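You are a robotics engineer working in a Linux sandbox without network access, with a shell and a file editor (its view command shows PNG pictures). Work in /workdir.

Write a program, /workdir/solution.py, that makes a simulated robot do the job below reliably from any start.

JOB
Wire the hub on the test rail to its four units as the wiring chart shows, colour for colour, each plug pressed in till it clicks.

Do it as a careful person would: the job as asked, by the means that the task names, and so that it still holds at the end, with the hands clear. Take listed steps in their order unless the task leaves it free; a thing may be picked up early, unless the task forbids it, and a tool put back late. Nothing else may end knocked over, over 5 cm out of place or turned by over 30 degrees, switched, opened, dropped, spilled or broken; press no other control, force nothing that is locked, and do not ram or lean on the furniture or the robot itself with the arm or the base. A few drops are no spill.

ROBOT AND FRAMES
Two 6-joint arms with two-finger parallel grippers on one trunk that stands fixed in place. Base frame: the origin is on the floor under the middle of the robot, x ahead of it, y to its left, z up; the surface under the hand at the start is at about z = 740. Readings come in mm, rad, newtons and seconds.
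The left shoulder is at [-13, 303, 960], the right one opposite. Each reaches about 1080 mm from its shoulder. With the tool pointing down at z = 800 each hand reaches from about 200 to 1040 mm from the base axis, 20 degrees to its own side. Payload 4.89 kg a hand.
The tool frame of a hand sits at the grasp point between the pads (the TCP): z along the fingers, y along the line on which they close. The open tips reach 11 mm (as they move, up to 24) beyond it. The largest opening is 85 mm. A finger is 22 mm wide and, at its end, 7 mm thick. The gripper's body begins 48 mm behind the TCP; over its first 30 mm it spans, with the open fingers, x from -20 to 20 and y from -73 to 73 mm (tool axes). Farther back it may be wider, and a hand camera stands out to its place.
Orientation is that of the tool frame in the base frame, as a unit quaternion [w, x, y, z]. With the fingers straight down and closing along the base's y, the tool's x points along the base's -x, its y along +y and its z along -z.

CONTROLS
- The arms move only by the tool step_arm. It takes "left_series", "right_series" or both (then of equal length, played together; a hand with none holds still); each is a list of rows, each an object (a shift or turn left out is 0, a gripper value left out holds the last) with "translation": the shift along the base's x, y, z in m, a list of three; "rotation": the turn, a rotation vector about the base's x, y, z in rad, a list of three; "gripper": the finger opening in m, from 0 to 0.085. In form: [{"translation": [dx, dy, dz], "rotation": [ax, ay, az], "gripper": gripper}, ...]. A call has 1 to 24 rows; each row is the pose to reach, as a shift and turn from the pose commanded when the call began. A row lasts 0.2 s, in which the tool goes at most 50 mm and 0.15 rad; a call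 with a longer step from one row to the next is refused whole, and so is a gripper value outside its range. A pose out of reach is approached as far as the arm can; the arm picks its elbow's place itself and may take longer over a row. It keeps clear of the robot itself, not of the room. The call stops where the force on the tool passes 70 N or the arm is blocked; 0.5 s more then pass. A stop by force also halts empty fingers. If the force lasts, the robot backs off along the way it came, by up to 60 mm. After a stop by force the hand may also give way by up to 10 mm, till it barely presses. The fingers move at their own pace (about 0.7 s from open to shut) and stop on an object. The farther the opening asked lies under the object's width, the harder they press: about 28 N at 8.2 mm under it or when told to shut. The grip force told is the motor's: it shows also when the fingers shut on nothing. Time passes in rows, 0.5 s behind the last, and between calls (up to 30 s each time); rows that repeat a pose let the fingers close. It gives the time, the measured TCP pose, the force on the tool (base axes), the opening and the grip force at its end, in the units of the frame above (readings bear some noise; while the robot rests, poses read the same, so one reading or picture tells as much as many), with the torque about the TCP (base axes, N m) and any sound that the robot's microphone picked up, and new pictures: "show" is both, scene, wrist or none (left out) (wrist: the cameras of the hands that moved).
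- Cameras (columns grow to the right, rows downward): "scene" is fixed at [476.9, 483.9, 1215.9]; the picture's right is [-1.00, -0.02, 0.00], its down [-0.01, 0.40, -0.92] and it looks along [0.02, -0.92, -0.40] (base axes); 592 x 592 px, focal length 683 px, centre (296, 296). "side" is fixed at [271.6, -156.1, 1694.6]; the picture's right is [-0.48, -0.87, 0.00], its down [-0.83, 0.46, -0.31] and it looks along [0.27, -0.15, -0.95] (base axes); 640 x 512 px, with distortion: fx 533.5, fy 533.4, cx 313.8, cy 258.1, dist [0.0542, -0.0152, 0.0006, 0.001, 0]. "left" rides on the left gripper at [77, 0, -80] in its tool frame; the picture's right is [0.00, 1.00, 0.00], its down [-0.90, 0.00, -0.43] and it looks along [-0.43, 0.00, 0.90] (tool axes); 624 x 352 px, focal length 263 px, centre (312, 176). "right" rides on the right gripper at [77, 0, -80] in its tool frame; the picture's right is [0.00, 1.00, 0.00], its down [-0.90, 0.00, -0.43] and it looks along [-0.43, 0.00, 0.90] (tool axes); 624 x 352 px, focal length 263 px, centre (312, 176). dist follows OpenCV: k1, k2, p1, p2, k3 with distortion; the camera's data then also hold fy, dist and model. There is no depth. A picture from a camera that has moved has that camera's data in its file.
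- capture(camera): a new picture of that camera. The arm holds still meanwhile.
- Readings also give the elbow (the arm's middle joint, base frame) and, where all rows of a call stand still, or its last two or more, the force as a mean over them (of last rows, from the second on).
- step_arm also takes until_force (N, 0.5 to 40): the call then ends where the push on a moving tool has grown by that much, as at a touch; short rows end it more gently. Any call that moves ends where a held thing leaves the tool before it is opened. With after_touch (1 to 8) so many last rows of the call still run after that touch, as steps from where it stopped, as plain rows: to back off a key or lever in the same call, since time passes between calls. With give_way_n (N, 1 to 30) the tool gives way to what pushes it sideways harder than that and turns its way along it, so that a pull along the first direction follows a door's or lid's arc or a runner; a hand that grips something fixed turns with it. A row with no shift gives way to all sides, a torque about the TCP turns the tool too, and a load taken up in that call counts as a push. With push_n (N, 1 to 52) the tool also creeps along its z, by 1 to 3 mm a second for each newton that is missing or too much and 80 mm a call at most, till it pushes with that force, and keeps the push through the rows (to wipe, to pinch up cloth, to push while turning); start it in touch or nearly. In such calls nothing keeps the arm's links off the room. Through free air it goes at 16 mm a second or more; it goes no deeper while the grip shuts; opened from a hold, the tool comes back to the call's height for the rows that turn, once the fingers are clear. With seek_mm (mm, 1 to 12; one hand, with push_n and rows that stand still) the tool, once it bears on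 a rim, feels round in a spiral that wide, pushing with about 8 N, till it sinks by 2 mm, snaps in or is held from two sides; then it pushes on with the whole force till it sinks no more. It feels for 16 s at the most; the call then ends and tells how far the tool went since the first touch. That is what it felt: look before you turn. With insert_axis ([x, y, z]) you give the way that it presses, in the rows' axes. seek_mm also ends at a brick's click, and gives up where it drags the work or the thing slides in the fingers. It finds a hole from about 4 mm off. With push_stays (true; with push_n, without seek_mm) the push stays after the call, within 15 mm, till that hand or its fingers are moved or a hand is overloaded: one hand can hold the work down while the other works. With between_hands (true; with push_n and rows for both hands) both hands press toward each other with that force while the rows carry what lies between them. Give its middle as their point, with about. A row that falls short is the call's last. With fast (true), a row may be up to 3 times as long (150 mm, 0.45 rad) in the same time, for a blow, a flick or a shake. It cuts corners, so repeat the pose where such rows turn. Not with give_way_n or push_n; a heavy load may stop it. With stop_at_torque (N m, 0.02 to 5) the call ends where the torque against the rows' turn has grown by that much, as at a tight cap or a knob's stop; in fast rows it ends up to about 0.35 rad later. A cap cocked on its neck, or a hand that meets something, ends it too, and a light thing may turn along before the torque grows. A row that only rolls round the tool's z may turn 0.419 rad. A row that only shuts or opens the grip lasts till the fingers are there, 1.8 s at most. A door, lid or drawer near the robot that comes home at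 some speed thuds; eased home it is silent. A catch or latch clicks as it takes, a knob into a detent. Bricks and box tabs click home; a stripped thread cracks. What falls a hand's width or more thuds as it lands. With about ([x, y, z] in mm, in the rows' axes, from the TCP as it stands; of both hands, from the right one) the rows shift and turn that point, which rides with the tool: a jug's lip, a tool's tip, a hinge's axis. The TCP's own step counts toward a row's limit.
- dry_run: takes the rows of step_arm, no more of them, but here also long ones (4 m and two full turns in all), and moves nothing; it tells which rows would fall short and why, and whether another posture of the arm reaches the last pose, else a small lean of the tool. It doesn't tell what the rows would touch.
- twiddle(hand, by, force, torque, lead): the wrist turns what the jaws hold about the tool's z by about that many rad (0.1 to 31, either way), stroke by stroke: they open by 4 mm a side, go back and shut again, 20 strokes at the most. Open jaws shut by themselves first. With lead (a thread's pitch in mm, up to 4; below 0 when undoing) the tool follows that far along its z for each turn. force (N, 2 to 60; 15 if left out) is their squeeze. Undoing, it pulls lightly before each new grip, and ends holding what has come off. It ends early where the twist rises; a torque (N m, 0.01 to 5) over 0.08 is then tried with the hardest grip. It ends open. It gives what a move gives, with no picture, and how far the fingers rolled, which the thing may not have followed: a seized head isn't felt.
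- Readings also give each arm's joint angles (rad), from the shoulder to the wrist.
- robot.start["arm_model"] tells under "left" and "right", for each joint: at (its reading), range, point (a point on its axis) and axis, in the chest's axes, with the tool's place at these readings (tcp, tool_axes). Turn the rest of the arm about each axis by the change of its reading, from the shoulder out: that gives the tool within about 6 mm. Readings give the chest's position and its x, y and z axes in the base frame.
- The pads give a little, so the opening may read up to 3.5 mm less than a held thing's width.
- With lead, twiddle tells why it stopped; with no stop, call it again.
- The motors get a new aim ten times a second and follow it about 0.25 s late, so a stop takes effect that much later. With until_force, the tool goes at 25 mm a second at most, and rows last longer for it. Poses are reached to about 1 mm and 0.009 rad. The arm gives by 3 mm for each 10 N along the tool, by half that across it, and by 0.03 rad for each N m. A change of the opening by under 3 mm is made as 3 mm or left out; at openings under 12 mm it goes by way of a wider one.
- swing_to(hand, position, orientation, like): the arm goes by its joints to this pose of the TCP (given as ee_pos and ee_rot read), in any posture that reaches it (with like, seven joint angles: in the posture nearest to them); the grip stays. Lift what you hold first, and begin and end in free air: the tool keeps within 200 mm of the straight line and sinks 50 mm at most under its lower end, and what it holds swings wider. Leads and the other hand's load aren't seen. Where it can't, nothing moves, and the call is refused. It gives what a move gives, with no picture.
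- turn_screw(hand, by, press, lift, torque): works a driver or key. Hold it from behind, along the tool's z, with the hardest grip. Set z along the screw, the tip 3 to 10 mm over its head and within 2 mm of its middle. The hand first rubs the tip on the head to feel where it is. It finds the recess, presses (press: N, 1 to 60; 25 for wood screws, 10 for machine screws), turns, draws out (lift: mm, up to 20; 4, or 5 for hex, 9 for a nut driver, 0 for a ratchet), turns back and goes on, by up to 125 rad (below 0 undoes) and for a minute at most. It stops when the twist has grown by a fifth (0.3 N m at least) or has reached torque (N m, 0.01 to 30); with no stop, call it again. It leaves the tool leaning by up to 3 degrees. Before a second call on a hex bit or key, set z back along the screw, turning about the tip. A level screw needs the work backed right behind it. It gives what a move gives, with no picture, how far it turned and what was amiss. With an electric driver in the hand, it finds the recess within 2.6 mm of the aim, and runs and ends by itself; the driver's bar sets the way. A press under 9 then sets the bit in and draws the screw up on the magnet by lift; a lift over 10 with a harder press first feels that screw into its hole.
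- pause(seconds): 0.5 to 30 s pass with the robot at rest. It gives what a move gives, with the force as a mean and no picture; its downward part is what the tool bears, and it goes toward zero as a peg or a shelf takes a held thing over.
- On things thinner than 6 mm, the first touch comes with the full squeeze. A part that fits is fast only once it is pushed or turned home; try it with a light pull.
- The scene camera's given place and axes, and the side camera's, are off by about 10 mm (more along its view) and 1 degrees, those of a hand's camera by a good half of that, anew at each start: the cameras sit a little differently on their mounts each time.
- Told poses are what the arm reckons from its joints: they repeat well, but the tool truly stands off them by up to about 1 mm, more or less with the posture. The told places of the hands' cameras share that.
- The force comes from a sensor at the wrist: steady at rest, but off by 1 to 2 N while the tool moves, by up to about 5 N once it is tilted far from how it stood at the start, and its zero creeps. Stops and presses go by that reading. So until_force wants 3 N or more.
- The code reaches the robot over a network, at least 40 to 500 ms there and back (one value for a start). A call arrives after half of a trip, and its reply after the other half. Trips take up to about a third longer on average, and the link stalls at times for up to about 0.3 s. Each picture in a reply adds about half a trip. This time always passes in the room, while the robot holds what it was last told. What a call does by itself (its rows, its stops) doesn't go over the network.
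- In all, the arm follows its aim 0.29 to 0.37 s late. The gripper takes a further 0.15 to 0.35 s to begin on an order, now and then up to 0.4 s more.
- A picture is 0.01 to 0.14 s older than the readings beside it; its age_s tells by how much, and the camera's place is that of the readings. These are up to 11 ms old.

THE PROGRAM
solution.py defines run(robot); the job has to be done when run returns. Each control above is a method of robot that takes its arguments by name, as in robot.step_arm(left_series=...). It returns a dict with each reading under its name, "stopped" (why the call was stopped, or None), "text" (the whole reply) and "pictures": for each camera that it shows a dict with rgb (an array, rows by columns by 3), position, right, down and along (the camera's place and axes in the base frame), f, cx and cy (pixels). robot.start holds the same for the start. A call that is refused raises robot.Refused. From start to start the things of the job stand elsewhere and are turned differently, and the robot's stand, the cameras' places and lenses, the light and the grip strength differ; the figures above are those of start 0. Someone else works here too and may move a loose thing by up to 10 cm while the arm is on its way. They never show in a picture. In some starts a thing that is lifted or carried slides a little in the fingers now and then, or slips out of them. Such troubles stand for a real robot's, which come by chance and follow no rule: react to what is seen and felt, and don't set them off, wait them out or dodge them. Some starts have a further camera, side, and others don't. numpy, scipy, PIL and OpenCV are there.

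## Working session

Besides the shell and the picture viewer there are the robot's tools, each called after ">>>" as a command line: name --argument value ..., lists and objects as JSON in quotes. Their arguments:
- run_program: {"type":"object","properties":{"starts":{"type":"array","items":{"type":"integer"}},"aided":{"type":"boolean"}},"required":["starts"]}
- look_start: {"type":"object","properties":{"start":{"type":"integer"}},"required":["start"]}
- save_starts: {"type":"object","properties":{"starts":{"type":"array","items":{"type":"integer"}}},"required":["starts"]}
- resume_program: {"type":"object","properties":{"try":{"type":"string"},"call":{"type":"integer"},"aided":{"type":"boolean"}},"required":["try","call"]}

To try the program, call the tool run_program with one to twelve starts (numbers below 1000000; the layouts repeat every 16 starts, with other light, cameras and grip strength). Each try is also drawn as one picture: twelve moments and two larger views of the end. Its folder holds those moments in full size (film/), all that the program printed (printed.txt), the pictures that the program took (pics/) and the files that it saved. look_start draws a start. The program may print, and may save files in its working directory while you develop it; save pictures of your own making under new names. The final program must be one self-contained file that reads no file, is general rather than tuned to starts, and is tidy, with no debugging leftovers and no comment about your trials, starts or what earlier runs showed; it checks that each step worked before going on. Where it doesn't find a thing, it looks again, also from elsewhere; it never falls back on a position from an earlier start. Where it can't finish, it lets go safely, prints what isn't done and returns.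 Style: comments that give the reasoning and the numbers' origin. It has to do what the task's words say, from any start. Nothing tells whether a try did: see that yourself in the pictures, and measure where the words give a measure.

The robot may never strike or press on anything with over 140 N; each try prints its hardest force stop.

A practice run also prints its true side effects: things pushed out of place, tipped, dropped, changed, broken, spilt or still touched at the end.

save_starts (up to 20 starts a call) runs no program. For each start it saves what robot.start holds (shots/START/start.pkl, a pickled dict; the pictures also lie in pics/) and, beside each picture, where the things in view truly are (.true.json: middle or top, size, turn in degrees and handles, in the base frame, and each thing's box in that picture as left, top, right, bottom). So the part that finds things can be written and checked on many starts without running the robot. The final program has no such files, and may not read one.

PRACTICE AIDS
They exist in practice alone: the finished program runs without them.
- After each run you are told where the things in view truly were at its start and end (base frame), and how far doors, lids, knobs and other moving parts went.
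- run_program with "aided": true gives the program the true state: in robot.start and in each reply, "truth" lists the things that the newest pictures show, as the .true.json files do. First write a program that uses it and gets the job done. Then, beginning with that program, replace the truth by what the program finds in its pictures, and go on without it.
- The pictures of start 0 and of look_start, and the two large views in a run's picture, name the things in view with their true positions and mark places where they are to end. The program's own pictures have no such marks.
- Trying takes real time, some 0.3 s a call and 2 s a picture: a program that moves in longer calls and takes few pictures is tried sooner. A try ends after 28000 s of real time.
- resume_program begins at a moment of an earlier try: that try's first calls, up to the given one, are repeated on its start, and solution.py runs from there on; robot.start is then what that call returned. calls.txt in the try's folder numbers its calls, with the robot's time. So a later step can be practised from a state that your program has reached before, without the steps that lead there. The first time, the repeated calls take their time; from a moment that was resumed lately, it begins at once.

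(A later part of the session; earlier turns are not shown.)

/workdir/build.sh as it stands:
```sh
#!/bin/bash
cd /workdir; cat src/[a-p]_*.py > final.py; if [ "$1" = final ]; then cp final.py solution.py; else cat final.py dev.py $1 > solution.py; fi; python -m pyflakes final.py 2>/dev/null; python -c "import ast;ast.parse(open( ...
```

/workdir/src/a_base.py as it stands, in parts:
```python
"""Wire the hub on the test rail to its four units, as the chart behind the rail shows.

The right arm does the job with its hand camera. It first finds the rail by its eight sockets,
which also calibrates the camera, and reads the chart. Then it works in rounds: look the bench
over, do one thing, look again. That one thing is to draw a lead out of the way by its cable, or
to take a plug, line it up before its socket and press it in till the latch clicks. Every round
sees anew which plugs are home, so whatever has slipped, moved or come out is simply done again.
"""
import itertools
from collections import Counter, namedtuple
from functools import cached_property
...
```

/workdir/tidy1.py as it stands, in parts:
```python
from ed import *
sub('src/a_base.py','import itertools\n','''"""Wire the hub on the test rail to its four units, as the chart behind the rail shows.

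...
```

```bash
cd /workdir && cat src/j_job.py
```

```text
# ---------------------------------------------------------------------------------------------
# The job
# ---------------------------------------------------------------------------------------------

def camera_at(x, y, z, yaw, pitch):
    """The tool's pose that puts its camera here (it rides at 77, 0, -80)."""
    rot = turn(yaw, pitch) @ TOOL_DOWN
    return Pose(np.array([x, y, z]) - rot @ [77, 0, -80], rot)


# Camera places, as for camera_at. The first ones face the sockets from different sides and
# slopes, which tells the camera's mounting from the rail's place.
RAIL_VIEWS = [(-150, 150, 165, -42, 35), (-150, 90, 200, 20, 20), (-190, 0, 130, 0, 48),
              (-150, -90, 200, -20, 20), (-150, -105, 165, 40, 30), (-105, 0, 210, 0, 8)]
CHART_VIEWS = [(-130, 0, 240, 0, 58), (-130, 90, 270, 0, 60), (-130, -90, 270, 0, 60), (-200, 0, 320, 0, 60)]
# These show each part of the work area at least three times.
BENCH_VIEWS = [(-45, -140, 290, 0, -20), (-60, 10, 290, 0, -20), (-45, 160, 290, 0, -20),
               (-210, 190, 290, 0, -20), (-270, 70, 290, 0, -20), (-190, -50, 290, 0, -20),
               (-260, -140, 290, 0, -20)]
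# Nearer ones for a plug that those don't show; the first three see in under the units.
SECOND_VIEWS = [(-160, -130, 220, 0, 10), (-160, 20, 220, 0, 10), (-160, 170, 220, 0, 10),
                (-130, 230, 240, 0, -20), (-130, 90, 240, 0, -20), (-130, -90, 240, 0, -20)]

PARKING = -335.0        # where a waiting lead's bend is put; the bench ends at -390
ROUNDS = 70             # of looking and acting; 4 leads to park and 8 plugs need 13 at least
SNAG = 6.0              # N; a lead weighs next to nothing, so this much means it is caught

Drag = namedtuple("Drag", "cost colour grip motion")


class GiveUp(Exception):
    pass


class Wiring:
    def __init__(self, robot):
        self.hand, self.left = Hand(robot, "right"), Hand(robot, "left")
        self.hand.fellow, self.left.fellow = self.left, self.hand
        self.chart = {}
        self.seated = {}            # socket: colour
        self.tries = Counter()
        self.lanes = None

    # ---- Getting ready ----

    def rest_left_hand(self):
        """The left hand waits on its own side, high over the other work there."""
        rests = [self.left.frame.inverse() @ Pose([420, y, 1120], TOOL_DOWN) for y in (330, 400)]
        if not any(self.left.move(rest) for rest in rests):
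            raise GiveUp("the left arm could not make room")

    def find_rail(self):
        """Find the rail and calibrate the camera on it. The hand goes low only after this."""
        hand = self.hand
        for x, y, z in [(490, -270, 160), (520, -200, 200), (440, -300, 220), (560, -100, 200)]:
            first = hand.look(camera_at(x, y, BENCH_GUESS + z, 0, 52), grip=0)
            rail = search_rail(first, Pose([x + 250, y, BENCH_GUESS], np.eye(3)), 130, 130,
                               np.arange(-12, 13, 1.0), np.arange(-15, 16, 3.0))
            if not rail_shows(first, rail):
                continue
            hand.wrist_limit = rail.pos[1] + WRIST_LIMIT
            views, rails = [first], [rail]
            for place in RAIL_VIEWS:
                views.append(hand.look(rail @ camera_at(*place)))
                rails.append(search_rail(views[-1], rail, 30, 30,
                                         np.arange(-3, 3.1, 0.5), np.arange(-12, 13, 2.0)))
            rail, mount, sightings, miss = fit_rail_and_mount(views, rails)
            plausible = abs(mount[:3]).max() < 25 and abs(rail.pos[2] - BENCH_GUESS) < 15
            if plausible and sightings >= 25 and miss < 0.5:
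                hand.mount, hand.wrist_limit = mount, WRIST_LIMIT
                hand.work_in(rail)
                self.left.work_in(rail)
                return
        raise GiveUp("the test rail was not found")

    def find_chart(self):
        for place in CHART_VIEWS:
            self.chart = read_chart(self.hand.look(camera_at(*place))) or {}
            if self.chart:
                return
        raise GiveUp("the wiring chart could not be read")

    def survey(self):
        """Look the bench over, with the fingers shut so that they hide little."""
        hand = self.hand
        hand.move(raised(hand.aim, 100), rest=0)
        places = [camera_at(*place) for place in BENCH_VIEWS]
        nearest = np.argmin([np.linalg.norm(place.pos - hand.aim.pos) for place in places])
        looks = [Look(hand.look(place, grip=0)) for place in places[nearest:] + places[:nearest]]
        scene = Scene(looks, self.seated, hand.frame.inverse())
        if scene.missing() or scene.seated != self.seated:
            looks += [Look(hand.look(camera_at(*place))) for place in SECOND_VIEWS]
            scene = Scene(looks, self.seated, scene.base)
        self.seated = dict(scene.seated)
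        return scene

    # ---- Taking hold and letting go ----

    def go_over(self, grip, distance):
        """Open the fingers and bring them to this distance from the grip."""
        self.hand.move(raised(backed(grip.tool, distance), 100), grip=grip.opening, rest=0)
        return self.hand.move(backed(grip.tool, distance), step=25, until_force=SNAG)

    def close_on(self, grip):
        """Go down into the grip, feeling for the bench, and shut. False if something was in the way."""
        hand = self.hand
        if not hand.move(backed(grip.tool, 4), step=5, until_force=5):
            return False
        if not hand.move(backed(grip.tool, -2.5 if grip.on_bench else 0), step=0.8, until_force=4):
            if (grip.tool.pos - hand.aim.pos) @ grip.tool.rot[:, 2] > 3:
                return False
            hand.move(hand.aim.shifted(0.4 * UP))
        hand.move(grip=0, rest=7)
        return True

    def let_go(self, opening):
        """Open a little, and wider once clear, so that no cable stays caught between the fingers."""
        hand = self.hand
        hand.move(grip=opening, rest=5)
        hand.move(backed(hand.aim, 20), step=10)
        hand.move(raised(hand.aim, 110), step=15, grip=50, rest=0)

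    def put_down(self, *way):
        """Carry what is held this way, or till it snags. Then lower it, clear of the units, till
        it or the fingers touch the bench, and let go."""
        hand = self.hand
        if 1 < hand.width < 19:
            hand.move(*way, step=10, until_force=SNAG)
            over = hand.aim.shifted([min(0, -60 - hand.aim.pos[0]), 0, 0])
            spot = over.shifted(-over.to_world(hand_outline(hand.width))[:, 2].min() * UP)
            if hand.move(over, spot.shifted(15 * UP), step=10, until_force=SNAG):
                hand.move(spot.shifted(UP), step=1.5, until_force=4)
        self.let_go(PLUG_OPENING)

    # ---- Dragging a lead by its cable ----

    def drag(self, purpose, plans):
        """Carry out the best of these plans that the arm can do. Returns whether there was one."""
        hand = self.hand
        for _, colour, grip, motion in sorted(filter(None, plans), key=lambda plan: plan.cost):
            end = motion @ grip.tool
            if not hand.can_go(raised(grip.tool, 100), grip.tool, end, raised(end, 110)):
                continue
            self.tries[purpose, colour] += 1
            self.tries["wire", colour] = 0
            if self.go_over(grip, 12) and self.close_on(grip) and 1 < hand.width < 7:
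                self.lanes.pop(colour, None)
                start, end = hand.aim, motion @ hand.aim
                if hand.move(start.shifted(grip.lift * UP), end.shifted(grip.lift * UP), end.shifted(6 * UP),
                             step=10, until_force=SNAG):
                    hand.move(end.shifted(1.5 * UP), step=2, until_force=5)
            self.let_go(CABLE_OPENING)
            return True
        return False

    def plan_parking(self, scene, colour):
        """A plan to draw a lead back by its bend into its lane, or None."""
        cable, plugs = scene.cables[colour], scene.loose[colour] + scene.hidden_plugs(colour)
        ends = np.array([plug.pos for plug in plugs]) if plugs else cable[[cable[:, 0].argmax()]]
        bend = cable[cKDTree(ends).query(cable)[0].argmax()]
        lane = self.lanes[colour] if colour in self.lanes else free_lane(scene, colour, bend[1], 60)
        heading = heading_of(ends.mean(axis=0) - bend)
        motion = flat_motion(bend, heading, [PARKING, lane], heading - np.clip(heading, -60, 60))
        # A lead that has lost its U reaches further back than its bend.
        motion = motion.shifted([max(0, PARKING - 10 - motion.to_world(cable)[:, 0].min()), 0, 0])
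        grip = grip_on_cable(scene, colour, motion, lambda point: 0.06 * np.linalg.norm(point - bend))
        # From the left first: the lanes keep off the wall, so they lie further left than the leads.
        return grip and Drag(grip.cost - 0.003 * lane + self.tries["park", colour], colour, grip, motion)

    def park_a_lead(self, scene):
        """Wired leads arch over the bench before the rail, and would trap what lies there. So the
        waiting leads are drawn back first. Returns whether there was one to draw back."""
        due = [colour for colour in COLOURS if colour in scene.waiting and len(scene.cables[colour]) > 30
               and (colour in self.lanes or not is_parked(scene, colour)) and self.tries["park", colour] < 3]
        return self.drag("park", [self.plan_parking(scene, colour) for colour in due])

    def free_plug(self, scene, colour, plug):
        """Drag a plug that can't be taken where it lies, by its cable, to an open place."""
        along = way_along(scene.cables[colour], plug.pos)
        own = scene.points(colour)
        others = cKDTree(np.concatenate([scene.others(colour), own[along(own) > 120]])[:, :2])
        heading = angles(plug.rot)[0]
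        new_heading = heading - np.clip(heading - np.clip(heading, -45, 45), -50, 50)

        def slack(point, motion):
            """What is to spare of the cable to a wired end, which 7 N would pull out. The cable
            leaves its socket straight, so only 85 % of its length are counted."""
            length = 0.85 * (LEAD_LENGTH - along(point))
            return min([length - np.linalg.norm(motion.to_world(point) - anchor.pos)
                        for anchor in scene.anchors(colour)], default=np.inf)

        motions = []
        for place in itertools.product(np.arange(-290, -90, 20.0), np.arange(-130, 270, 20.0)):
            motion = flat_motion(plug.pos, heading, place, new_heading)
            way = np.linalg.norm(place - plug.pos[:2])
            # A lead springs back by some way, so each new try goes further. The plug may lose all
            # of its turn again, so it has to be fit to take without it.
            if way > 25 + 15 * self.tries["free", colour] and slack(plug.to_world([-45, 0, 0]), motion) > 0:
                gap = others.query(place)[0]
                cost = 0.01 * way + 0.1 * max(0, 40 - gap) + 0.02 * max(0, place[0] + ARCH_REACH)
                grip = best_grip(scene, colour, Pose([*place, min(plug.pos[2], 9)], plug.rot), None)
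                motions.append((cost + 0.5 * min(grip.cost if grip else np.inf, CROWDED), motion))
        plans = []
        for cost, motion in sorted(motions, key=lambda rated: rated[0])[:16:2]:
            grip = grip_on_cable(scene, colour, motion, lambda point: (
                0.04 * abs(along(point) - 40) if along(point) < 150 and slack(point, motion) > 0 else np.inf))
            if grip and grip.cost < CROWDED:
                plans.append(Drag(cost + grip.cost, colour, grip, motion))
        return self.drag("free", plans)

    # ---- Wiring ----

    def pick_plug(self, colour, plug, grip):
        """Take a plug, after a last look: it may have been moved. Returns its pose in the hand."""
        hand = self.hand
        if not self.go_over(grip, 22):
            return None
        look = Look(hand.look())
        now = settled(fit_plug([look], colour, [plug], plug, np.array([3, 3, 0.1, 0.02, 0.02, 0.04]))[0])
        if np.linalg.norm(now.pos - plug.pos) > 4 or boot_seen(look, colour, now) < 0.4:
            return None
        correction = flat_motion(plug.pos, angles(plug.rot)[0], now.pos, angles(now.rot)[0])
        grip = grip._replace(tool=correction @ grip.tool)
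        hand.move(backed(grip.tool, 14), rest=0)
        if not self.close_on(grip) or not 8 < hand.width < 19:       # 10 by its wide faces, 18 at most
            return None
        return once_gripped(hand.pose, now)

    def see_held(self, look, colour, held):
        """The plug's pose in the hand as this look shows it; None if it isn't plainly there."""
        before = expected = look.view.tool @ held
        for _ in range(3):
            starts = [expected] + [expected.nudged([x, 0, 0, 0, pitch, 0])
                                   for x in (-3, 3) for pitch in (-0.3, 0.3)]
            plug = fit_plug([look], colour, starts, expected, np.array([3, 1, 1, 0.03, 0.05, 0.03]))[0]
            if np.linalg.norm(plug.pos - expected.pos) < 2.5:
                break
            expected = plug
        if boot_seen(look, colour, plug) < 0.4 or np.linalg.norm(plug.pos - expected.pos) > 2.5:
            return None
        # One picture tells the distance poorly (to 0.9 mm, and 1.5 mm too far as the pads cover
        # the body's edges). So the known distance is kept, the more the less the plug has moved.
        sight = plug.to_world([12, 0, 0]) - look.eye
        sight /= np.linalg.norm(sight)
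        back = before.pos - plug.pos
        moved = np.linalg.norm(np.cross(back, sight) @ look.view.tool.rot[:, 1])
        trust = 0.9 ** 2 / (0.9 ** 2 + 0.3 ** 2 + (1.5 * moved) ** 2)
        plug = plug.shifted(sight * (trust * (back @ sight) - (1 - trust) * 1.5))
        seen = look.view.tool.inverse() @ plug
        centred = between_pads(seen, roll_in_hand(held))
        # The pads centre the plug. If it still shows aside, half of that is the camera's error,
        # which puts the socket aside just as much; keeping it in the plug's place cancels it.
        aside = seen.to_world([11, 0, 0])[1] - centred.to_world([11, 0, 0])[1]
        return centred.shifted([0, np.clip(aside / 2, -1, 1), 0])

    def draw_back(self, held):
        """If the held plug's nose is in a socket, pull it out straight."""
        x, _, z = (self.hand.aim @ held).pos
        if x > -20 and z > 40:
            self.hand.move(self.hand.aim.shifted([-14, 0, 0]), step=1.5)

    def carry(self, socket, held, first_end):
        self.draw_back(held)
        return bool(tool_for_plug(socket, held)) and self.hand.move(
            *carry_path(self.hand.aim, held, socket, first_end), step=10, until_force=SNAG)

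    def line_up(self, colour, socket, held):
        """Set the nose before the socket, by looks that show both. Returns the plug's pose in the
        hand and the tool's pose at which it would be home, or None twice."""
        hand = self.hand
        for _ in range(3):
            look = Look(hand.look())
            held = self.see_held(look, colour, held)
            home = held and tool_for_plug(socket, held)
            if not home:
                return None, None
            mouth = spot_socket(look.view, Pose(np.zeros(3), np.eye(3)), socket, 2.5)
            if mouth is not None:
                # This sighting is about as good as the rail's calibration: take their mean.
                home = home.shifted((mouth - socket_point(socket)) / 2)
            front = home.shifted([-STAND_OFF, 0, 0])
            way, angle = front.pos - hand.aim.pos, swing_between(hand.aim, front)
            if np.linalg.norm(way) < 2.5 and np.linalg.norm(angle) < 0.08:
                break
            if not hand.move(front, step=3, until_force=SNAG):
                return None, None
        return held, home

    def press_home(self, home):
        """Push the nose in, in steps of up to 5 N (the arm gives), till the latch clicks.

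        The slot takes it with a force that rises to 15 N over 4.5 mm, while the rim doesn't yield.
        Each step also gives way to the sideways force, so the slot's bevel centres the nose."""
        hand = self.hand
        hand.move(home.shifted([-10.5, 0, 0]), step=3, rest=3)
        zero, touch, force = hand.force, None, np.zeros(3)
        # At 3 mm beyond home the plug has slid in the fingers, and they are about to meet the unit.
        while hand.pose.pos[0] < home.pos[0] + 3 and not hand.clicked:
            hand.move(hand.aim.shifted([1.5, *(0.2 * force[1:] * (touch is not None))]), rest=3)
            force = hand.force - zero
            if touch is None and -force[0] > 2:
                touch = hand.pose.pos[0]
            if -force[0] > 11.5 and -force[0] > min(26, 11.5 + 5 * max(0, hand.pose.pos[0] - touch - 0.7)):
                break
        clicked = hand.clicked
        hand.move(hand.aim.shifted([hand.pose.pos[0] - hand.aim.pos[0], 0, 0]), step=1.5, rest=2)
        return clicked

    def insert(self, colour, socket, held):
        """Try for the slot, which takes the nose from 1 mm and 3 degrees off: at the aim, then
        round it, and with more and less of a tilted grip's roll (no picture tells it that well)."""
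        hand, roll = self.hand, roll_in_hand(held)
        for side, up, share in [(0, 0, 1), (0, -1, 1), (0, 1, 1), (0, 0, 1.2),
                                (-1, 0, 1), (1, 0, 1), (0, 0, 0.5)]:
            held, home = self.line_up(colour, socket, between_pads(held, share * roll))
            if not home:
                return False
            if self.press_home(home.shifted([0, side, up])):
                return True
            hand.move(hand.aim.shifted([home.pos[0] - STAND_OFF - hand.aim.pos[0], 0, 0]), step=2)
        return False

    def wire(self, scene, colour, plug, socket, grip):
        """Take a plug to its socket. Returns False, with nothing moved, if the arm can't."""
        hand, first_end = self.hand, scene.ends_left(colour) == 2
        held, place = once_gripped(grip.tool, plug), handover_place(scene.anchors(colour))
        if grip.on_edge:
            path = [place @ between_pads(held, 0).inverse()]
        else:
            path = carry_path(grip.tool, held, socket, first_end)
        if not hand.can_go(raised(grip.tool, 100), grip.tool, *path):
            return False
        self.tries["wire", colour] += 1
        held = self.pick_plug(colour, plug, grip)
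        if not held or (hand.width < 13) != grip.on_edge:       # the body is 15 mm by 10
            self.let_go(PLUG_OPENING)
            return True
        if grip.on_edge:
            held = self.regrip(scene, colour, socket, between_pads(held, 0), place)
        if held and self.carry(socket, held, first_end) and self.insert(colour, socket, held):
            self.seated[socket] = colour
            self.tries["wire", colour] = self.tries["free", colour] = 0
            self.let_go(PLUG_OPENING)
        else:
            # Back to where it was taken, which is a free place, for a fresh grip.
            self.put_down(raised(hand.aim, CARRY_HEIGHT), raised(grip.tool, CARRY_HEIGHT))
        return True

    def regrip(self, scene, colour, socket, held, place):
        """A plug that its cable's twist holds on edge would spring back if it were tipped over.
        So the left hand takes it by the nose and gives it a quarter turn between the right hand's
        opened fingers. Returns the plug's new pose in the hand, or None."""
        hand, left = self.hand, self.left
        lifted = hand.aim.shifted(CARRY_HEIGHT * UP)
        # The last joint can't pass the half turn, so a wide turn to the left goes round the front.
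        turned = Pose(lifted.pos, turn(max(0, -60 - yaw_of(lifted))) @ lifted.rot)
        if not hand.move(lifted, turned, place @ held.inverse(), step=10, until_force=SNAG):
            return None
        plug, held = hand.pose @ held, None
        grip = grip_on_plug(scene, colour, plug, socket, leans=[2])
        # From the front, with the tips 1.5 mm short of the body.
        pinch = plug @ Pose([9.5 + TIP, 0, 0], turn(180, 90) @ TOOL_DOWN)
        if (grip and left.move(backed(pinch, 70), grip=CABLE_OPENING, rest=0)
                and left.move(backed(pinch, 15), step=10, until_force=SNAG)
                and left.move(pinch, step=2, until_force=SNAG)
                and left.move(grip=0, rest=7) and 2 < left.width < 11):     # the nose is 5 mm thick
            hand.move(grip=30, rest=5)
            left.move(pinch.nudged([0, 0, 0, 0, 0, -np.pi / 2]))
            hand.move(grip.tool, step=3)
            hand.move(grip=0, rest=7)
            held = once_gripped(hand.pose, plug)
        left.move(grip=CABLE_OPENING, rest=5)
        left.move(backed(left.aim, 70), step=15, rest=0)
        self.rest_left_hand()
        return held if hand.width > 13 else None

    # ---- Bettering the lie of a lead that can't be wired as it is ----

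    def lay_anew(self, scene, colour):
        """Lift a lead by one plug, even a wired one, till it hangs free of the others and
        untwists; then lay it in the widest gap. Returns whether a plug could be taken."""
        hand, lane = self.hand, min(free_lane(scene, colour, 50, 150), 180)
        way = Pose([-230, lane, 295], np.eye(3)), Pose([-190, lane, 25], np.eye(3))
        for plug in sorted(scene.anchors(colour) or scene.loose[colour], key=lambda plug: -plug.rot[2, 2]):
            grip = grip_on_plug(scene, colour, unrolled(plug), None)
            if not grip or grip.cost > 10:
                continue
            over, path = raised(grip.tool, 100), [pose @ unrolled(plug).inverse() @ grip.tool for pose in way]
            if not hand.can_go(over, grip.tool, over, *path):
                continue
            self.tries["lift", colour] += 1
            held = self.pick_plug(colour, plug, grip)
            if not held:
                self.let_go(PLUG_OPENING)
                return True
            self.draw_back(held)
            self.put_down(raised(hand.aim, CARRY_HEIGHT), *path)
            self.lanes.pop(colour, None)
            for count in ("park", "free", "wire"):
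                self.tries[count, colour] = 0
            return True
        return False

    # ---- Deciding what to do ----

    def options(self, scene, colour):
        """Each way to go on with a lead, best first, as (cost, plug, socket, grip or None)."""
        sockets = [socket for socket in self.chart[colour] if socket not in scene.seated]
        options = []
        for plug, socket in itertools.product(scene.loose[colour], sockets):
            grip = best_grip(scene, colour, plug, socket)
            cost = min(grip.cost, 8) if grip else 8
            if len(sockets) == 2:
                cost += trouble_of_start(scene, colour, plug, socket, self.chart, scene.waiting)
            options.append((cost, plug, socket, grip))
        options += [(25, plug, None, None) for plug in scene.hidden_plugs(colour)]
        return sorted(options, key=lambda option: option[0])

    def go_on_with(self, scene, colour, options):
        """Wire an end of this lead, or else better its lie. Returns whether anything was done."""
        failed, freed, lifted = (self.tries[count, colour] for count in ("wire", "free", "lift"))
        for _, plug, socket, grip in options:
            cost = grip.cost if grip and failed < 2 else np.inf
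            if cost < ROOMY and self.wire(scene, colour, plug, socket, grip):
                return True
            if freed < 2 and self.free_plug(scene, colour, plug):
                return True
            if cost < CROWDED + 2 * lifted and self.wire(scene, colour, plug, socket, grip):
                return True
        # Before a wired end is pulled out again, the other one gets three more tries.
        if scene.anchors(colour) and freed < 5 and options and self.free_plug(scene, colour, options[0][1]):
            return True
        return lifted < 5 and self.lay_anew(scene, colour)

    def wire_an_end(self, scene):
        """Finish a lead that is begun, else begin the one that leaves the least trouble."""
        plans = []
        for colour in filter(scene.ends_left, COLOURS):
            options = self.options(scene, colour)
            rank = options[0][0] if options else 30
            rank += 4 * self.tries["lift", colour] + outlook(scene, self.chart, scene.waiting - {colour})
            plans.append((colour in scene.waiting, rank, colour, options))
        return any(self.go_on_with(scene, colour, options) for _, _, colour, options in sorted(plans))

    def work(self):
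        self.rest_left_hand()
        self.find_rail()
        self.find_chart()
        for _ in range(ROUNDS):
            scene = self.survey()
            if len(self.seated) == len(SOCKETS):
                return
            if self.lanes is None:
                self.lanes = lanes(scene)
            if not (self.park_a_lead(scene) or self.wire_an_end(scene)):
                # Nothing is left to try: start counting afresh.
                self.tries = Counter(idle=self.tries["idle"] + 1)
                if self.tries["idle"] > 3:
                    break
        raise GiveUp("no way was found to go on")


def run(robot):
    job = Wiring(robot)
    try:
        job.work()
    except (GiveUp, robot.Refused) as reason:
        job.put_down()
        print("Not done:", reason, "- still empty:", ", ".join(s for s in SOCKETS if s not in job.seated))
```

```bash
cd /workdir && python - <<'E'
import re
p='src/a_base.py'
s=open(p).read()
old=s[:s.index('import itertools')]
new='''"""Wire the hub on the test rail to its four units, as the chart behind the rail shows.

The right arm does the job with its hand camera. It first finds the rail by its eight sockets,
which also calibrates the camera, and reads the chart. Then it works in rounds: look the bench
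over, do one thing, look again. That one thing is to draw a lead out of the way by its cable, or
to take a plug, line it up before its socket and press it in till the latch clicks. The left hand
helps only with a plug that stands on edge, which it turns in the right one's fingers. Every round
sees anew which plugs are home, so whatever has slipped, moved or come out is simply done again.
"""
'''
open(p,'w').write(s.replace(old,new))
E
./build.sh final; awk 'length>110' solution.py; wc -l solution.py
python - <<'E'
import ast,re,collections
s=open('/workdir/solution.py').read()
t=ast.parse(s)
names=set()
for n in ast.walk(t):
    if isinstance(n,(ast.FunctionDef,ast.ClassDef)): names.add(n.name)
    if isinstance(n,ast.Name) and isinstance(n.ctx,ast.Store): names.add(n.id)
    if isinstance(n,ast.Attribute) and isinstance(n.ctx,ast.Store): names.add(n.attr)
    if isinstance(n,ast.arg): names.add(n.arg)
for n in sorted(names):
    c=len(re.findall(r'\b'+re.escape(n)+r'\b',s))
    if c<2: print(n,c)
E
cp solution.py keep/final_050.py; cp -r src keep/src_050; cat ev.py | head -50
```

```text
1575 solution.py
__matmul__ 1
# ev.py TAG RUN... : perception against truth on all recorded surveys -> /tmp/ev_TAG.pkl
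from off import *
import sys,re,os
from multiprocessing import Pool
cv2.setNumThreads(1)
def surveys(run):
    L=open(f'runs/{run}/log.txt').read()
    return [int(x) for x in re.findall(r'SURVEY call \d+ looks (\d+)',L)]
def truths(R):
    T={}
    for r in R:
        for t in r[6] or []:
            if 'lead plug' in t['name']:
                c=t['name'].split()[0]; p=r[2].to_local(t['centre'])
                for k in [k for k in T if k[0]==c and np.linalg.norm(T[k][1]-p)<6]: del T[k]
                T[(c,tuple(t['centre']))]=(c,p,t['yaw']+90,t['foot_top_z'][1]-t['foot_top_z'][0])
    return list(T.values())
def seated_of(T):
    return {s:c for c,p,_,_ in T for s in SOCKETS if np.linalg.norm(p-seated_pose(s).pos)<2.8}
def scene_at(R,n,count=7):
    T=truths(R[n:n+7])
    return Scene([Look(view_rec(r)) for r in R[n:n+count]],seated_of(T)),T
def one(run):
    R=recs(run); out=[]
    for n in surveys(run):
        s,T=scene_at(R,n)
        out.append((run,n,T,seated_of(T),s.seated,{c:[(p.pos,angles(p.rot)) for p in s.loose[c]] for c in COLOURS}))
    return out
def report(tag,show=True):
    D=pickle.load(open(f'/tmp/ev_{tag}.pkl','rb')); C=Counter(); E=[]
    for run,n,T,st,seen,loose in D:
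        if st!=seen: C['seated wrong']+=1; print(run,n,'seated',set(st)^set(seen))
        free=[t for t in T if not any(np.linalg.norm(t[1]-seated_pose(s).pos)<2.8 for s in SOCKETS)]
        for c,p,yaw,tilt in free:
            m=[(np.linalg.norm(q-p),q,a) for q,a in loose[c]]; m=min(m,key=lambda x:x[0]) if m else None
            C['plugs']+=1
            if m is None or m[0]>8:
                C['missed']+=1
                if show: print(run,n,'missed',c,p.round(),round(yaw),round(tilt))
                continue
            t=np.ptp((PLUG_CORNERS[8:]@turn(*m[2]).T)[:,2]); tt=tilt
            E.append([*(m[1]-p),t-tt])
            if abs(t-tt)>3.5 or m[0]>4:
                C['bad']+=1
                if show: print(run,n,'bad',c,p.round(),round(yaw),round(tilt),m[1].round(),m[2].round())
        for c in COLOURS:
            for q,a in loose[c]:
                if not any(t[0]==c and np.linalg.norm(t[1]-q)<8 for t in T):
                    C['false']+=1
                    if show: print(run,n,'false',c,q.round(),a.round())
```

>>> run_program --starts '[400,401,402,403,404,405,406,407]' --aided false

```text
start 400: the program ran to its end; ended at 916 s after 374 calls; force stops 0; side effects: none; picture: runs/050_start400/film.png
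truly, at the start (base frame, mm): red signal lead middle [569.0, -298.0, 743.0]; red lead plug middle [663.0, -274.0, 745.0], turned -90.0 degrees; red lead plug middle [663.0, -322.0, 745.0], turned -90.0 degrees; yellow signal lead middle [551.0, -53.0, 743.0]; yellow lead plug middle [646.0, -34.0, 745.0], turned -93.0 degrees; yellow lead plug middle [644.0, -82.0, 745.0], turned -93.0 degrees; green signal lead middle [533.0, -487.0, 743.0]; green lead plug middle [616.0, -438.0, 745.0], turned -73.0 degrees; green lead plug middle [629.0, -484.0, 745.0], turned -73.0 degrees; blue signal lead middle [564.0, -174.0, 743.0]; blue lead plug middle [661.0, -174.0, 745.0], turned -105.0 degrees; blue lead plug middle [648.0, -221.0, 745.0], turned -105.0 degrees; tail servo middle [587.0, 78.0, 762.0], turned 0.0 degrees; tail servo middle [587.0, 130.0, 762.0], turned 0.0 degrees; servo arm middle [487.0, 181.0, 759.0], turned -90.0 degrees; thumb nut middle [487.0, 235.0, 764.0], turned -90.0 degrees
truly, at the end (base frame, mm): red signal lead middle [611.0, -156.0, 781.0]; red lead plug middle [679.0, -252.0, 794.0], turned -93.0 degrees; red lead plug middle [679.0, -65.0, 794.0], turned -90.0 degrees; yellow signal lead middle [605.0, -220.0, 783.0]; yellow lead plug middle [679.0, -287.0, 794.0], turned -90.0 degrees; yellow lead plug middle [679.0, -145.0, 794.0], turned -87.0 degrees; green signal lead middle [596.0, -306.0, 780.0]; green lead plug middle [679.0, -219.0, 794.0], turned -89.0 degrees; green lead plug middle [679.0, -394.0, 794.0], turned -92.0 degrees; blue signal lead middle [592.0, -398.0, 780.0]; blue lead plug middle [679.0, -321.0, 794.0], turned -88.0 degrees; blue lead plug middle [679.0, -474.0, 794.0], turned -92.0 degrees; wiring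 chart middle [845.0, -331.0, 873.0], turned -91.0 degrees; servo arm middle [487.0, 289.0, 759.0], turned -90.0 degrees; thumb nut middle [487.0, 235.0, 764.0], turned -90.0 degrees; clamp bar middle [487.0, 385.0, 746.0], turned -90.0 degrees

start 401: the program ran to its end; ended at 987 s after 419 calls; force stops 0; side effects: none; picture: runs/050_start401/film.png
truly, at the start (base frame, mm): red signal lead middle [532.0, -321.0, 743.0]; red lead plug middle [628.0, -312.0, 745.0], turned -99.0 degrees; red lead plug middle [621.0, -360.0, 745.0], turned -99.0 degrees; yellow signal lead middle [446.0, -145.0, 744.0]; yellow lead plug middle [535.0, -106.0, 745.0], turned -79.0 degrees; yellow lead plug middle [540.0, -151.0, 745.0], turned -79.0 degrees; green signal lead middle [570.0, -392.0, 743.0]; green lead plug middle [668.0, -409.0, 745.0], turned -125.0 degrees; green lead plug middle [641.0, -448.0, 745.0], turned -125.0 degrees; blue signal lead middle [523.0, -156.0, 743.0]; blue lead plug middle [620.0, -142.0, 745.0], turned -97.0 degrees; blue lead plug middle [612.0, -190.0, 745.0], turned -96.0 degrees; tail servo middle [587.0, 78.0, 762.0], turned 0.0 degrees; tail servo middle [587.0, 130.0, 762.0], turned 0.0 degrees; servo arm middle [487.0, 181.0, 759.0], turned -90.0 degrees
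truly, at the end (base frame, mm): red signal lead middle [612.0, -156.0, 779.0]; red lead plug middle [679.0, -252.0, 794.0], turned -94.0 degrees; red lead plug middle [679.0, -65.0, 794.0], turned -90.0 degrees; yellow signal lead middle [609.0, -220.0, 780.0]; yellow lead plug middle [679.0, -287.0, 794.0], turned -90.0 degrees; yellow lead plug middle [679.0, -145.0, 794.0], turned -90.0 degrees; green signal lead middle [597.0, -314.0, 777.0]; green lead plug middle [678.0, -220.0, 794.0], turned -86.0 degrees; green lead plug middle [679.0, -395.0, 794.0], turned -91.0 degrees; blue signal lead middle [593.0, -397.0, 777.0]; blue lead plug middle [679.0, -321.0, 794.0], turned -90.0 degrees; blue lead plug middle [679.0, -474.0, 794.0], turned -90.0 degrees; wiring chart middle [855.0, -181.0, 873.0], turned -92.0 degrees; servo arm middle [487.0, 289.0, 759.0], turned -90.0 degrees; thumb nut middle [487.0, 235.0, 764.0], turned -90.0 degrees; clamp bar middle [487.0, 385.0, 746.0], turned -90.0 degrees

start 402: the program ran to its end; ended at 859 s after 365 calls; force stops 0; side effects: none; picture: runs/050_start402/film.png
truly, at the start (base frame, mm): red signal lead middle [534.0, -329.0, 743.0]; red lead plug middle [631.0, -334.0, 745.0], turned -107.0 degrees; red lead plug middle [617.0, -380.0, 745.0], turned -107.0 degrees; yellow signal lead middle [468.0, -126.0, 743.0]; yellow lead plug middle [551.0, -76.0, 745.0], turned -73.0 degrees; yellow lead plug middle [565.0, -121.0, 745.0], turned -73.0 degrees; green signal lead middle [565.0, -418.0, 743.0]; green lead plug middle [660.0, -432.0, 745.0], turned -113.0 degrees; green lead plug middle [641.0, -476.0, 745.0], turned -113.0 degrees; blue signal lead middle [572.0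, -210.0, 743.0]; blue lead plug middle [667.0, -193.0, 745.0], turned -94.0 degrees; blue lead plug middle [664.0, -240.0, 745.0], turned -94.0 degrees; tail servo middle [587.0, 78.0, 762.0], turned 0.0 degrees; tail servo middle [587.0, 130.0, 762.0], turned 0.0 degrees; servo arm middle [487.0, 181.0, 759.0], turned -90.0 degrees; thumb nut middle [487.0, 235.0, 764.0], turned -90.0 degrees
truly, at the end (base frame, mm): red signal lead middle [612.0, -157.0, 780.0]; red lead plug middle [679.0, -252.0, 794.0], turned -92.0 degrees; red lead plug middle [679.0, -65.0, 794.0], turned -89.0 degrees; yellow signal lead middle [605.0, -217.0, 783.0]; yellow lead plug middle [679.0, -286.0, 794.0], turned -93.0 degrees; yellow lead plug middle [679.0, -145.0, 794.0], turned -88.0 degrees; green signal lead middle [596.0, -307.0, 780.0]; green lead plug middle [679.0, -219.0, 794.0], turned -89.0 degrees; green lead plug middle [679.0, -395.0, 794.0], turned -90.0 degrees; blue signal lead middle [592.0, -398.0, 780.0]; blue lead plug middle [679.0, -321.0, 794.0], turned -89.0 degrees; blue lead plug middle [679.0, -475.0, 794.0], turned -91.0 degrees; wiring chart middle [851.0, -282.0, 873.0], turned -93.0 degrees; servo arm middle [487.0, 289.0, 759.0], turned -90.0 degrees; thumb nut middle [487.0, 235.0, 764.0], turned -90.0 degrees; clamp bar middle [487.0, 385.0, 746.0], turned -90.0 degrees

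start 403: the program ran to its end; ended at 829 s after 358 calls; force stops 0; side effects: none; picture: runs/050_start403/film.png
truly, at the start (base frame, mm): red signal lead middle [658.0, -272.0, 743.0]; red lead plug middle [753.0, -289.0, 745.0], turned -114.0 degrees; red lead plug middle [734.0, -333.0, 745.0], turned -114.0 degrees; yellow signal lead middle [537.0, -102.0, 743.0]; yellow lead plug middle [633.0, -108.0, 745.0], turned -108.0 degrees; yellow lead plug middle [619.0, -153.0, 745.0], turned -108.0 degrees; green signal lead middle [621.0, -431.0, 743.0]; green lead plug middle [716.0, -417.0, 745.0], turned -96.0 degrees; green lead plug middle [711.0, -465.0, 745.0], turned -96.0 degrees; blue signal lead middle [672.0, -175.0, 743.0]; blue lead plug middle [752.0, -117.0, 745.0], turned -74.0 degrees; blue lead plug middle [765.0, -163.0, 745.0], turned -74.0 degrees; tail servo middle [687.0, 78.0, 762.0], turned 0.0 degrees; servo arm middle [587.0, 181.0, 759.0], turned -90.0 degrees; tail servo middle [687.0, 130.0, 762.0], turned 0.0 degrees; thumb nut middle [587.0, 235.0, 764.0], turned -90.0 degrees
truly, at the end (base frame, mm): red signal lead middle [711.0, -157.0, 782.0]; red lead plug middle [779.0, -253.0, 794.0], turned -91.0 degrees; red lead plug middle [779.0, -65.0, 794.0], turned -90.0 degrees; yellow signal lead middle [691.0, -216.0, 781.0]; yellow lead plug middle [779.0, -145.0, 794.0], turned -90.0 degrees; yellow lead plug middle [779.0, -287.0, 794.0], turned -91.0 degrees; green signal lead middle [696.0, -308.0, 780.0]; green lead plug middle [779.0, -220.0, 794.0], turned -87.0 degrees; green lead plug middle [779.0, -395.0, 794.0], turned -91.0 degrees; blue signal lead middle [692.0, -401.0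, 780.0]; blue lead plug middle [779.0, -321.0, 794.0], turned -89.0 degrees; blue lead plug middle [779.0, -474.0, 794.0], turned -93.0 degrees; wiring chart middle [961.0, -145.0, 873.0], turned -90.0 degrees; tail servo middle [687.0, 78.0, 762.0], turned 0.0 degrees; servo arm middle [587.0, 289.0, 759.0], turned -90.0 degrees; thumb nut middle [587.0, 235.0, 764.0], turned -90.0 degrees

start 404: the program ran to its end; ended at 2231 s after 827 calls; force stops 0; side effects: none; picture: runs/050_start404/film.png
truly, at the start (base frame, mm): red signal lead middle [541.0, -344.0, 744.0]; red lead plug middle [607.0, -273.0, 745.0], turned -57.0 degrees; red lead plug middle [633.0, -314.0, 745.0], turned -57.0 degrees; yellow signal lead middle [525.0, -117.0, 743.0]; yellow lead plug middle [620.0, -99.0, 745.0], turned -94.0 degrees; yellow lead plug middle [617.0, -147.0, 745.0], turned -94.0 degrees; green signal lead middle [477.0, -363.0, 743.0]; green lead plug middle [567.0, -396.0, 745.0], turned -124.0 degrees; green lead plug middle [539.0, -437.0, 745.0], turned -126.0 degrees; blue signal lead middle [578.0, -215.0, 743.0]; blue lead plug middle [668.0, -179.0, 745.0], turned -83.0 degrees; blue lead plug middle [674.0, -227.0, 745.0], turned -83.0 degrees; tail servo middle [587.0, 78.0, 762.0], turned 0.0 degrees; tail servo middle [587.0, 130.0, 762.0], turned 0.0 degrees; servo arm middle [487.0, 181.0, 759.0], turned -90.0 degrees; thumb nut middle [487.0, 235.0, 764.0], turned -90.0 degrees
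truly, at the end (base frame, mm): red signal lead middle [605.0, -162.0, 774.0]; red lead plug middle [677.0, -252.0, 793.0], turned -95.0 degrees; red lead plug middle [679.0, -65.0, 794.0], turned -90.0 degrees; yellow signal lead middle [615.0, -218.0, 779.0]; yellow lead plug middle [679.0, -287.0, 794.0], turned -91.0 degrees; yellow lead plug middle [679.0, -145.0, 794.0], turned -89.0 degrees; green signal lead middle [637.0, -292.0, 792.0]; green lead plug middle [679.0, -394.0, 794.0], turned -92.0 degrees; green lead plug middle [678.0, -219.0, 795.0], turned 89.0 degrees; blue signal lead middle [594.0, -396.0, 776.0]; blue lead plug middle [679.0, -321.0, 794.0], turned -90.0 degrees; blue lead plug middle [679.0, -474.0, 794.0], turned -91.0 degrees; wiring chart middle [834.0, -210.0, 873.0], turned -89.0 degrees; servo arm middle [487.0, 289.0, 759.0], turned -90.0 degrees; thumb nut middle [487.0, 235.0, 764.0], turned -90.0 degrees; clamp bar middle [487.0, 385.0, 746.0], turned -90.0 degrees

start 405: the program ran to its end; ended at 947 s after 414 calls; force stops 0; side effects: none; picture: runs/050_start405/film.png
truly, at the start (base frame, mm): red signal lead middle [554.0, -285.0, 743.0]; red lead plug middle [649.0, -272.0, 745.0], turned -99.0 degrees; red lead plug middle [645.0, -320.0, 745.0], turned -97.0 degrees; yellow signal lead middle [462.0, -86.0, 743.0]; yellow lead plug middle [557.0, -97.0, 745.0], turned -111.0 degrees; yellow lead plug middle [540.0, -142.0, 745.0], turned -111.0 degrees; green signal lead middle [485.0, -421.0, 743.0]; green lead plug middle [580.0, -408.0, 745.0], turned -96.0 degrees; green lead plug middle [575.0, -456.0, 745.0], turned -96.0 degrees; blue signal lead middle [498.0, -233.0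, 744.0]; blue lead plug middle [586.0, -189.0, 745.0], turned -77.0 degrees; blue lead plug middle [593.0, -237.0, 745.0], turned -77.0 degrees; tail servo middle [587.0, 78.0, 762.0], turned 0.0 degrees; tail servo middle [587.0, 130.0, 762.0], turned 0.0 degrees; servo arm middle [487.0, 181.0, 759.0], turned -90.0 degrees; thumb nut middle [487.0, 235.0, 764.0], turned -90.0 degrees
truly, at the end (base frame, mm): red signal lead middle [596.0, -161.0, 783.0]; red lead plug middle [678.0, -66.0, 794.0], turned -86.0 degrees; red lead plug middle [679.0, -253.0, 794.0], turned -90.0 degrees; yellow signal lead middle [606.0, -219.0, 777.0]; yellow lead plug middle [679.0, -286.0, 794.0], turned -93.0 degrees; yellow lead plug middle [678.0, -146.0, 794.0], turned -84.0 degrees; green signal lead middle [596.0, -308.0, 778.0]; green lead plug middle [678.0, -220.0, 794.0], turned -85.0 degrees; green lead plug middle [679.0, -394.0, 794.0], turned -93.0 degrees; blue signal lead middle [593.0, -397.0, 780.0]; blue lead plug middle [679.0, -321.0, 794.0], turned -90.0 degrees; blue lead plug middle [679.0, -475.0, 794.0], turned -91.0 degrees; wiring chart middle [857.0, -241.0, 873.0], turned -88.0 degrees; servo arm middle [487.0, 289.0, 759.0], turned -90.0 degrees; thumb nut middle [487.0, 235.0, 764.0], turned -90.0 degrees; clamp bar middle [487.0, 385.0, 746.0], turned -90.0 degrees

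start 406: the program ran to its end; ended at 1455 s after 541 calls; force stops 0; side effects: none; picture: runs/050_start406/film.png
truly, at the start (base frame, mm): red signal lead middle [549.0, -304.0, 744.0]; red lead plug middle [640.0, -308.0, 745.0], turned -110.0 degrees; red lead plug middle [636.0, -357.0, 745.0], turned -111.0 degrees; yellow signal lead middle [497.0, -68.0, 743.0]; yellow lead plug middle [594.0, -61.0, 745.0], turned -100.0 degrees; yellow lead plug middle [585.0, -108.0, 745.0], turned -100.0 degrees; green signal lead middle [455.0, -440.0, 743.0]; green lead plug middle [535.0, -387.0, 745.0], turned -71.0 degrees; green lead plug middle [551.0, -432.0, 745.0], turned -71.0 degrees; blue signal lead middle [532.0, -246.0, 746.0]; blue lead plug middle [623.0, -235.0, 746.0], turned -93.0 degrees; blue lead plug middle [595.0, -187.0, 749.0], turned 172.0 degrees; tail servo middle [587.0, 78.0, 762.0], turned 0.0 degrees; tail servo middle [587.0, 130.0, 762.0], turned 0.0 degrees; servo arm middle [487.0, 181.0, 759.0], turned -90.0 degrees; thumb nut middle [487.0, 235.0, 764.0], turned -90.0 degrees
truly, at the end (base frame, mm): red signal lead middle [596.0, -161.0, 783.0]; red lead plug middle [679.0, -66.0, 794.0], turned -87.0 degrees; red lead plug middle [679.0, -253.0, 794.0], turned -90.0 degrees; yellow signal lead middle [607.0, -218.0, 778.0]; yellow lead plug middle [679.0, -287.0, 794.0], turned -91.0 degrees; yellow lead plug middle [679.0, -145.0, 794.0], turned -89.0 degrees; green signal lead middle [597.0, -305.0, 778.0]; green lead plug middle [679.0, -219.0, 794.0], turned -89.0 degrees; green lead plug middle [679.0, -394.0, 794.0], turned -92.0 degrees; blue signal lead middle [593.0, -401.0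, 783.0]; blue lead plug middle [679.0, -475.0, 794.0], turned 89.0 degrees; blue lead plug middle [679.0, -321.0, 794.0], turned -90.0 degrees; wiring chart middle [852.0, -311.0, 873.0], turned -93.0 degrees; servo arm middle [487.0, 289.0, 759.0], turned -90.0 degrees; thumb nut middle [487.0, 235.0, 764.0], turned -90.0 degrees; clamp bar middle [487.0, 385.0, 746.0], turned -90.0 degrees

start 407: the program ran to its end; ended at 961 s after 349 calls; force stops 0; side effects: none; picture: runs/050_start407/film.png
truly, at the start (base frame, mm): red signal lead middle [603.0, -312.0, 743.0]; red lead plug middle [699.0, -308.0, 745.0], turned -102.0 degrees; red lead plug middle [689.0, -355.0, 745.0], turned -102.0 degrees; yellow signal lead middle [618.0, -115.0, 743.0]; yellow lead plug middle [697.0, -59.0, 745.0], turned -69.0 degrees; yellow lead plug middle [714.0, -104.0, 745.0], turned -69.0 degrees; green signal lead middle [466.0, -394.0, 743.0]; green lead plug middle [561.0, -380.0, 745.0], turned -96.0 degrees; green lead plug middle [556.0, -428.0, 745.0], turned -96.0 degrees; blue signal lead middle [563.0, -208.0, 743.0]; blue lead plug middle [659.0, -190.0, 745.0], turned -94.0 degrees; blue lead plug middle [655.0, -238.0, 745.0], turned -94.0 degrees; tail servo middle [637.0, 78.0, 762.0], turned 0.0 degrees; tail servo middle [637.0, 130.0, 762.0], turned 0.0 degrees; servo arm middle [537.0, 181.0, 759.0], turned -90.0 degrees; thumb nut middle [537.0, 235.0, 764.0], turned -90.0 degrees
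truly, at the end (base frame, mm): red signal lead middle [662.0, -157.0, 781.0]; red lead plug middle [729.0, -253.0, 794.0], turned -91.0 degrees; red lead plug middle [729.0, -65.0, 794.0], turned -90.0 degrees; yellow signal lead middle [655.0, -216.0, 783.0]; yellow lead plug middle [728.0, -286.0, 794.0], turned -95.0 degrees; yellow lead plug middle [729.0, -145.0, 794.0], turned -90.0 degrees; green signal lead middle [646.0, -306.0, 779.0]; green lead plug middle [729.0, -219.0, 794.0], turned -88.0 degrees; green lead plug middle [729.0, -394.0, 794.0], turned -94.0 degrees; blue signal lead middle [642.0, -397.0, 781.0]; blue lead plug middle [729.0, -321.0, 794.0], turned -90.0 degrees; blue lead plug middle [729.0, -475.0, 794.0], turned -91.0 degrees; wiring chart middle [910.0, -215.0, 873.0], turned -88.0 degrees; servo arm middle [537.0, 289.0, 759.0], turned -90.0 degrees; thumb nut middle [537.0, 235.0, 764.0], turned -90.0 degrees; clamp bar middle [537.0, 385.0, 746.0], turned -90.0 degrees
```

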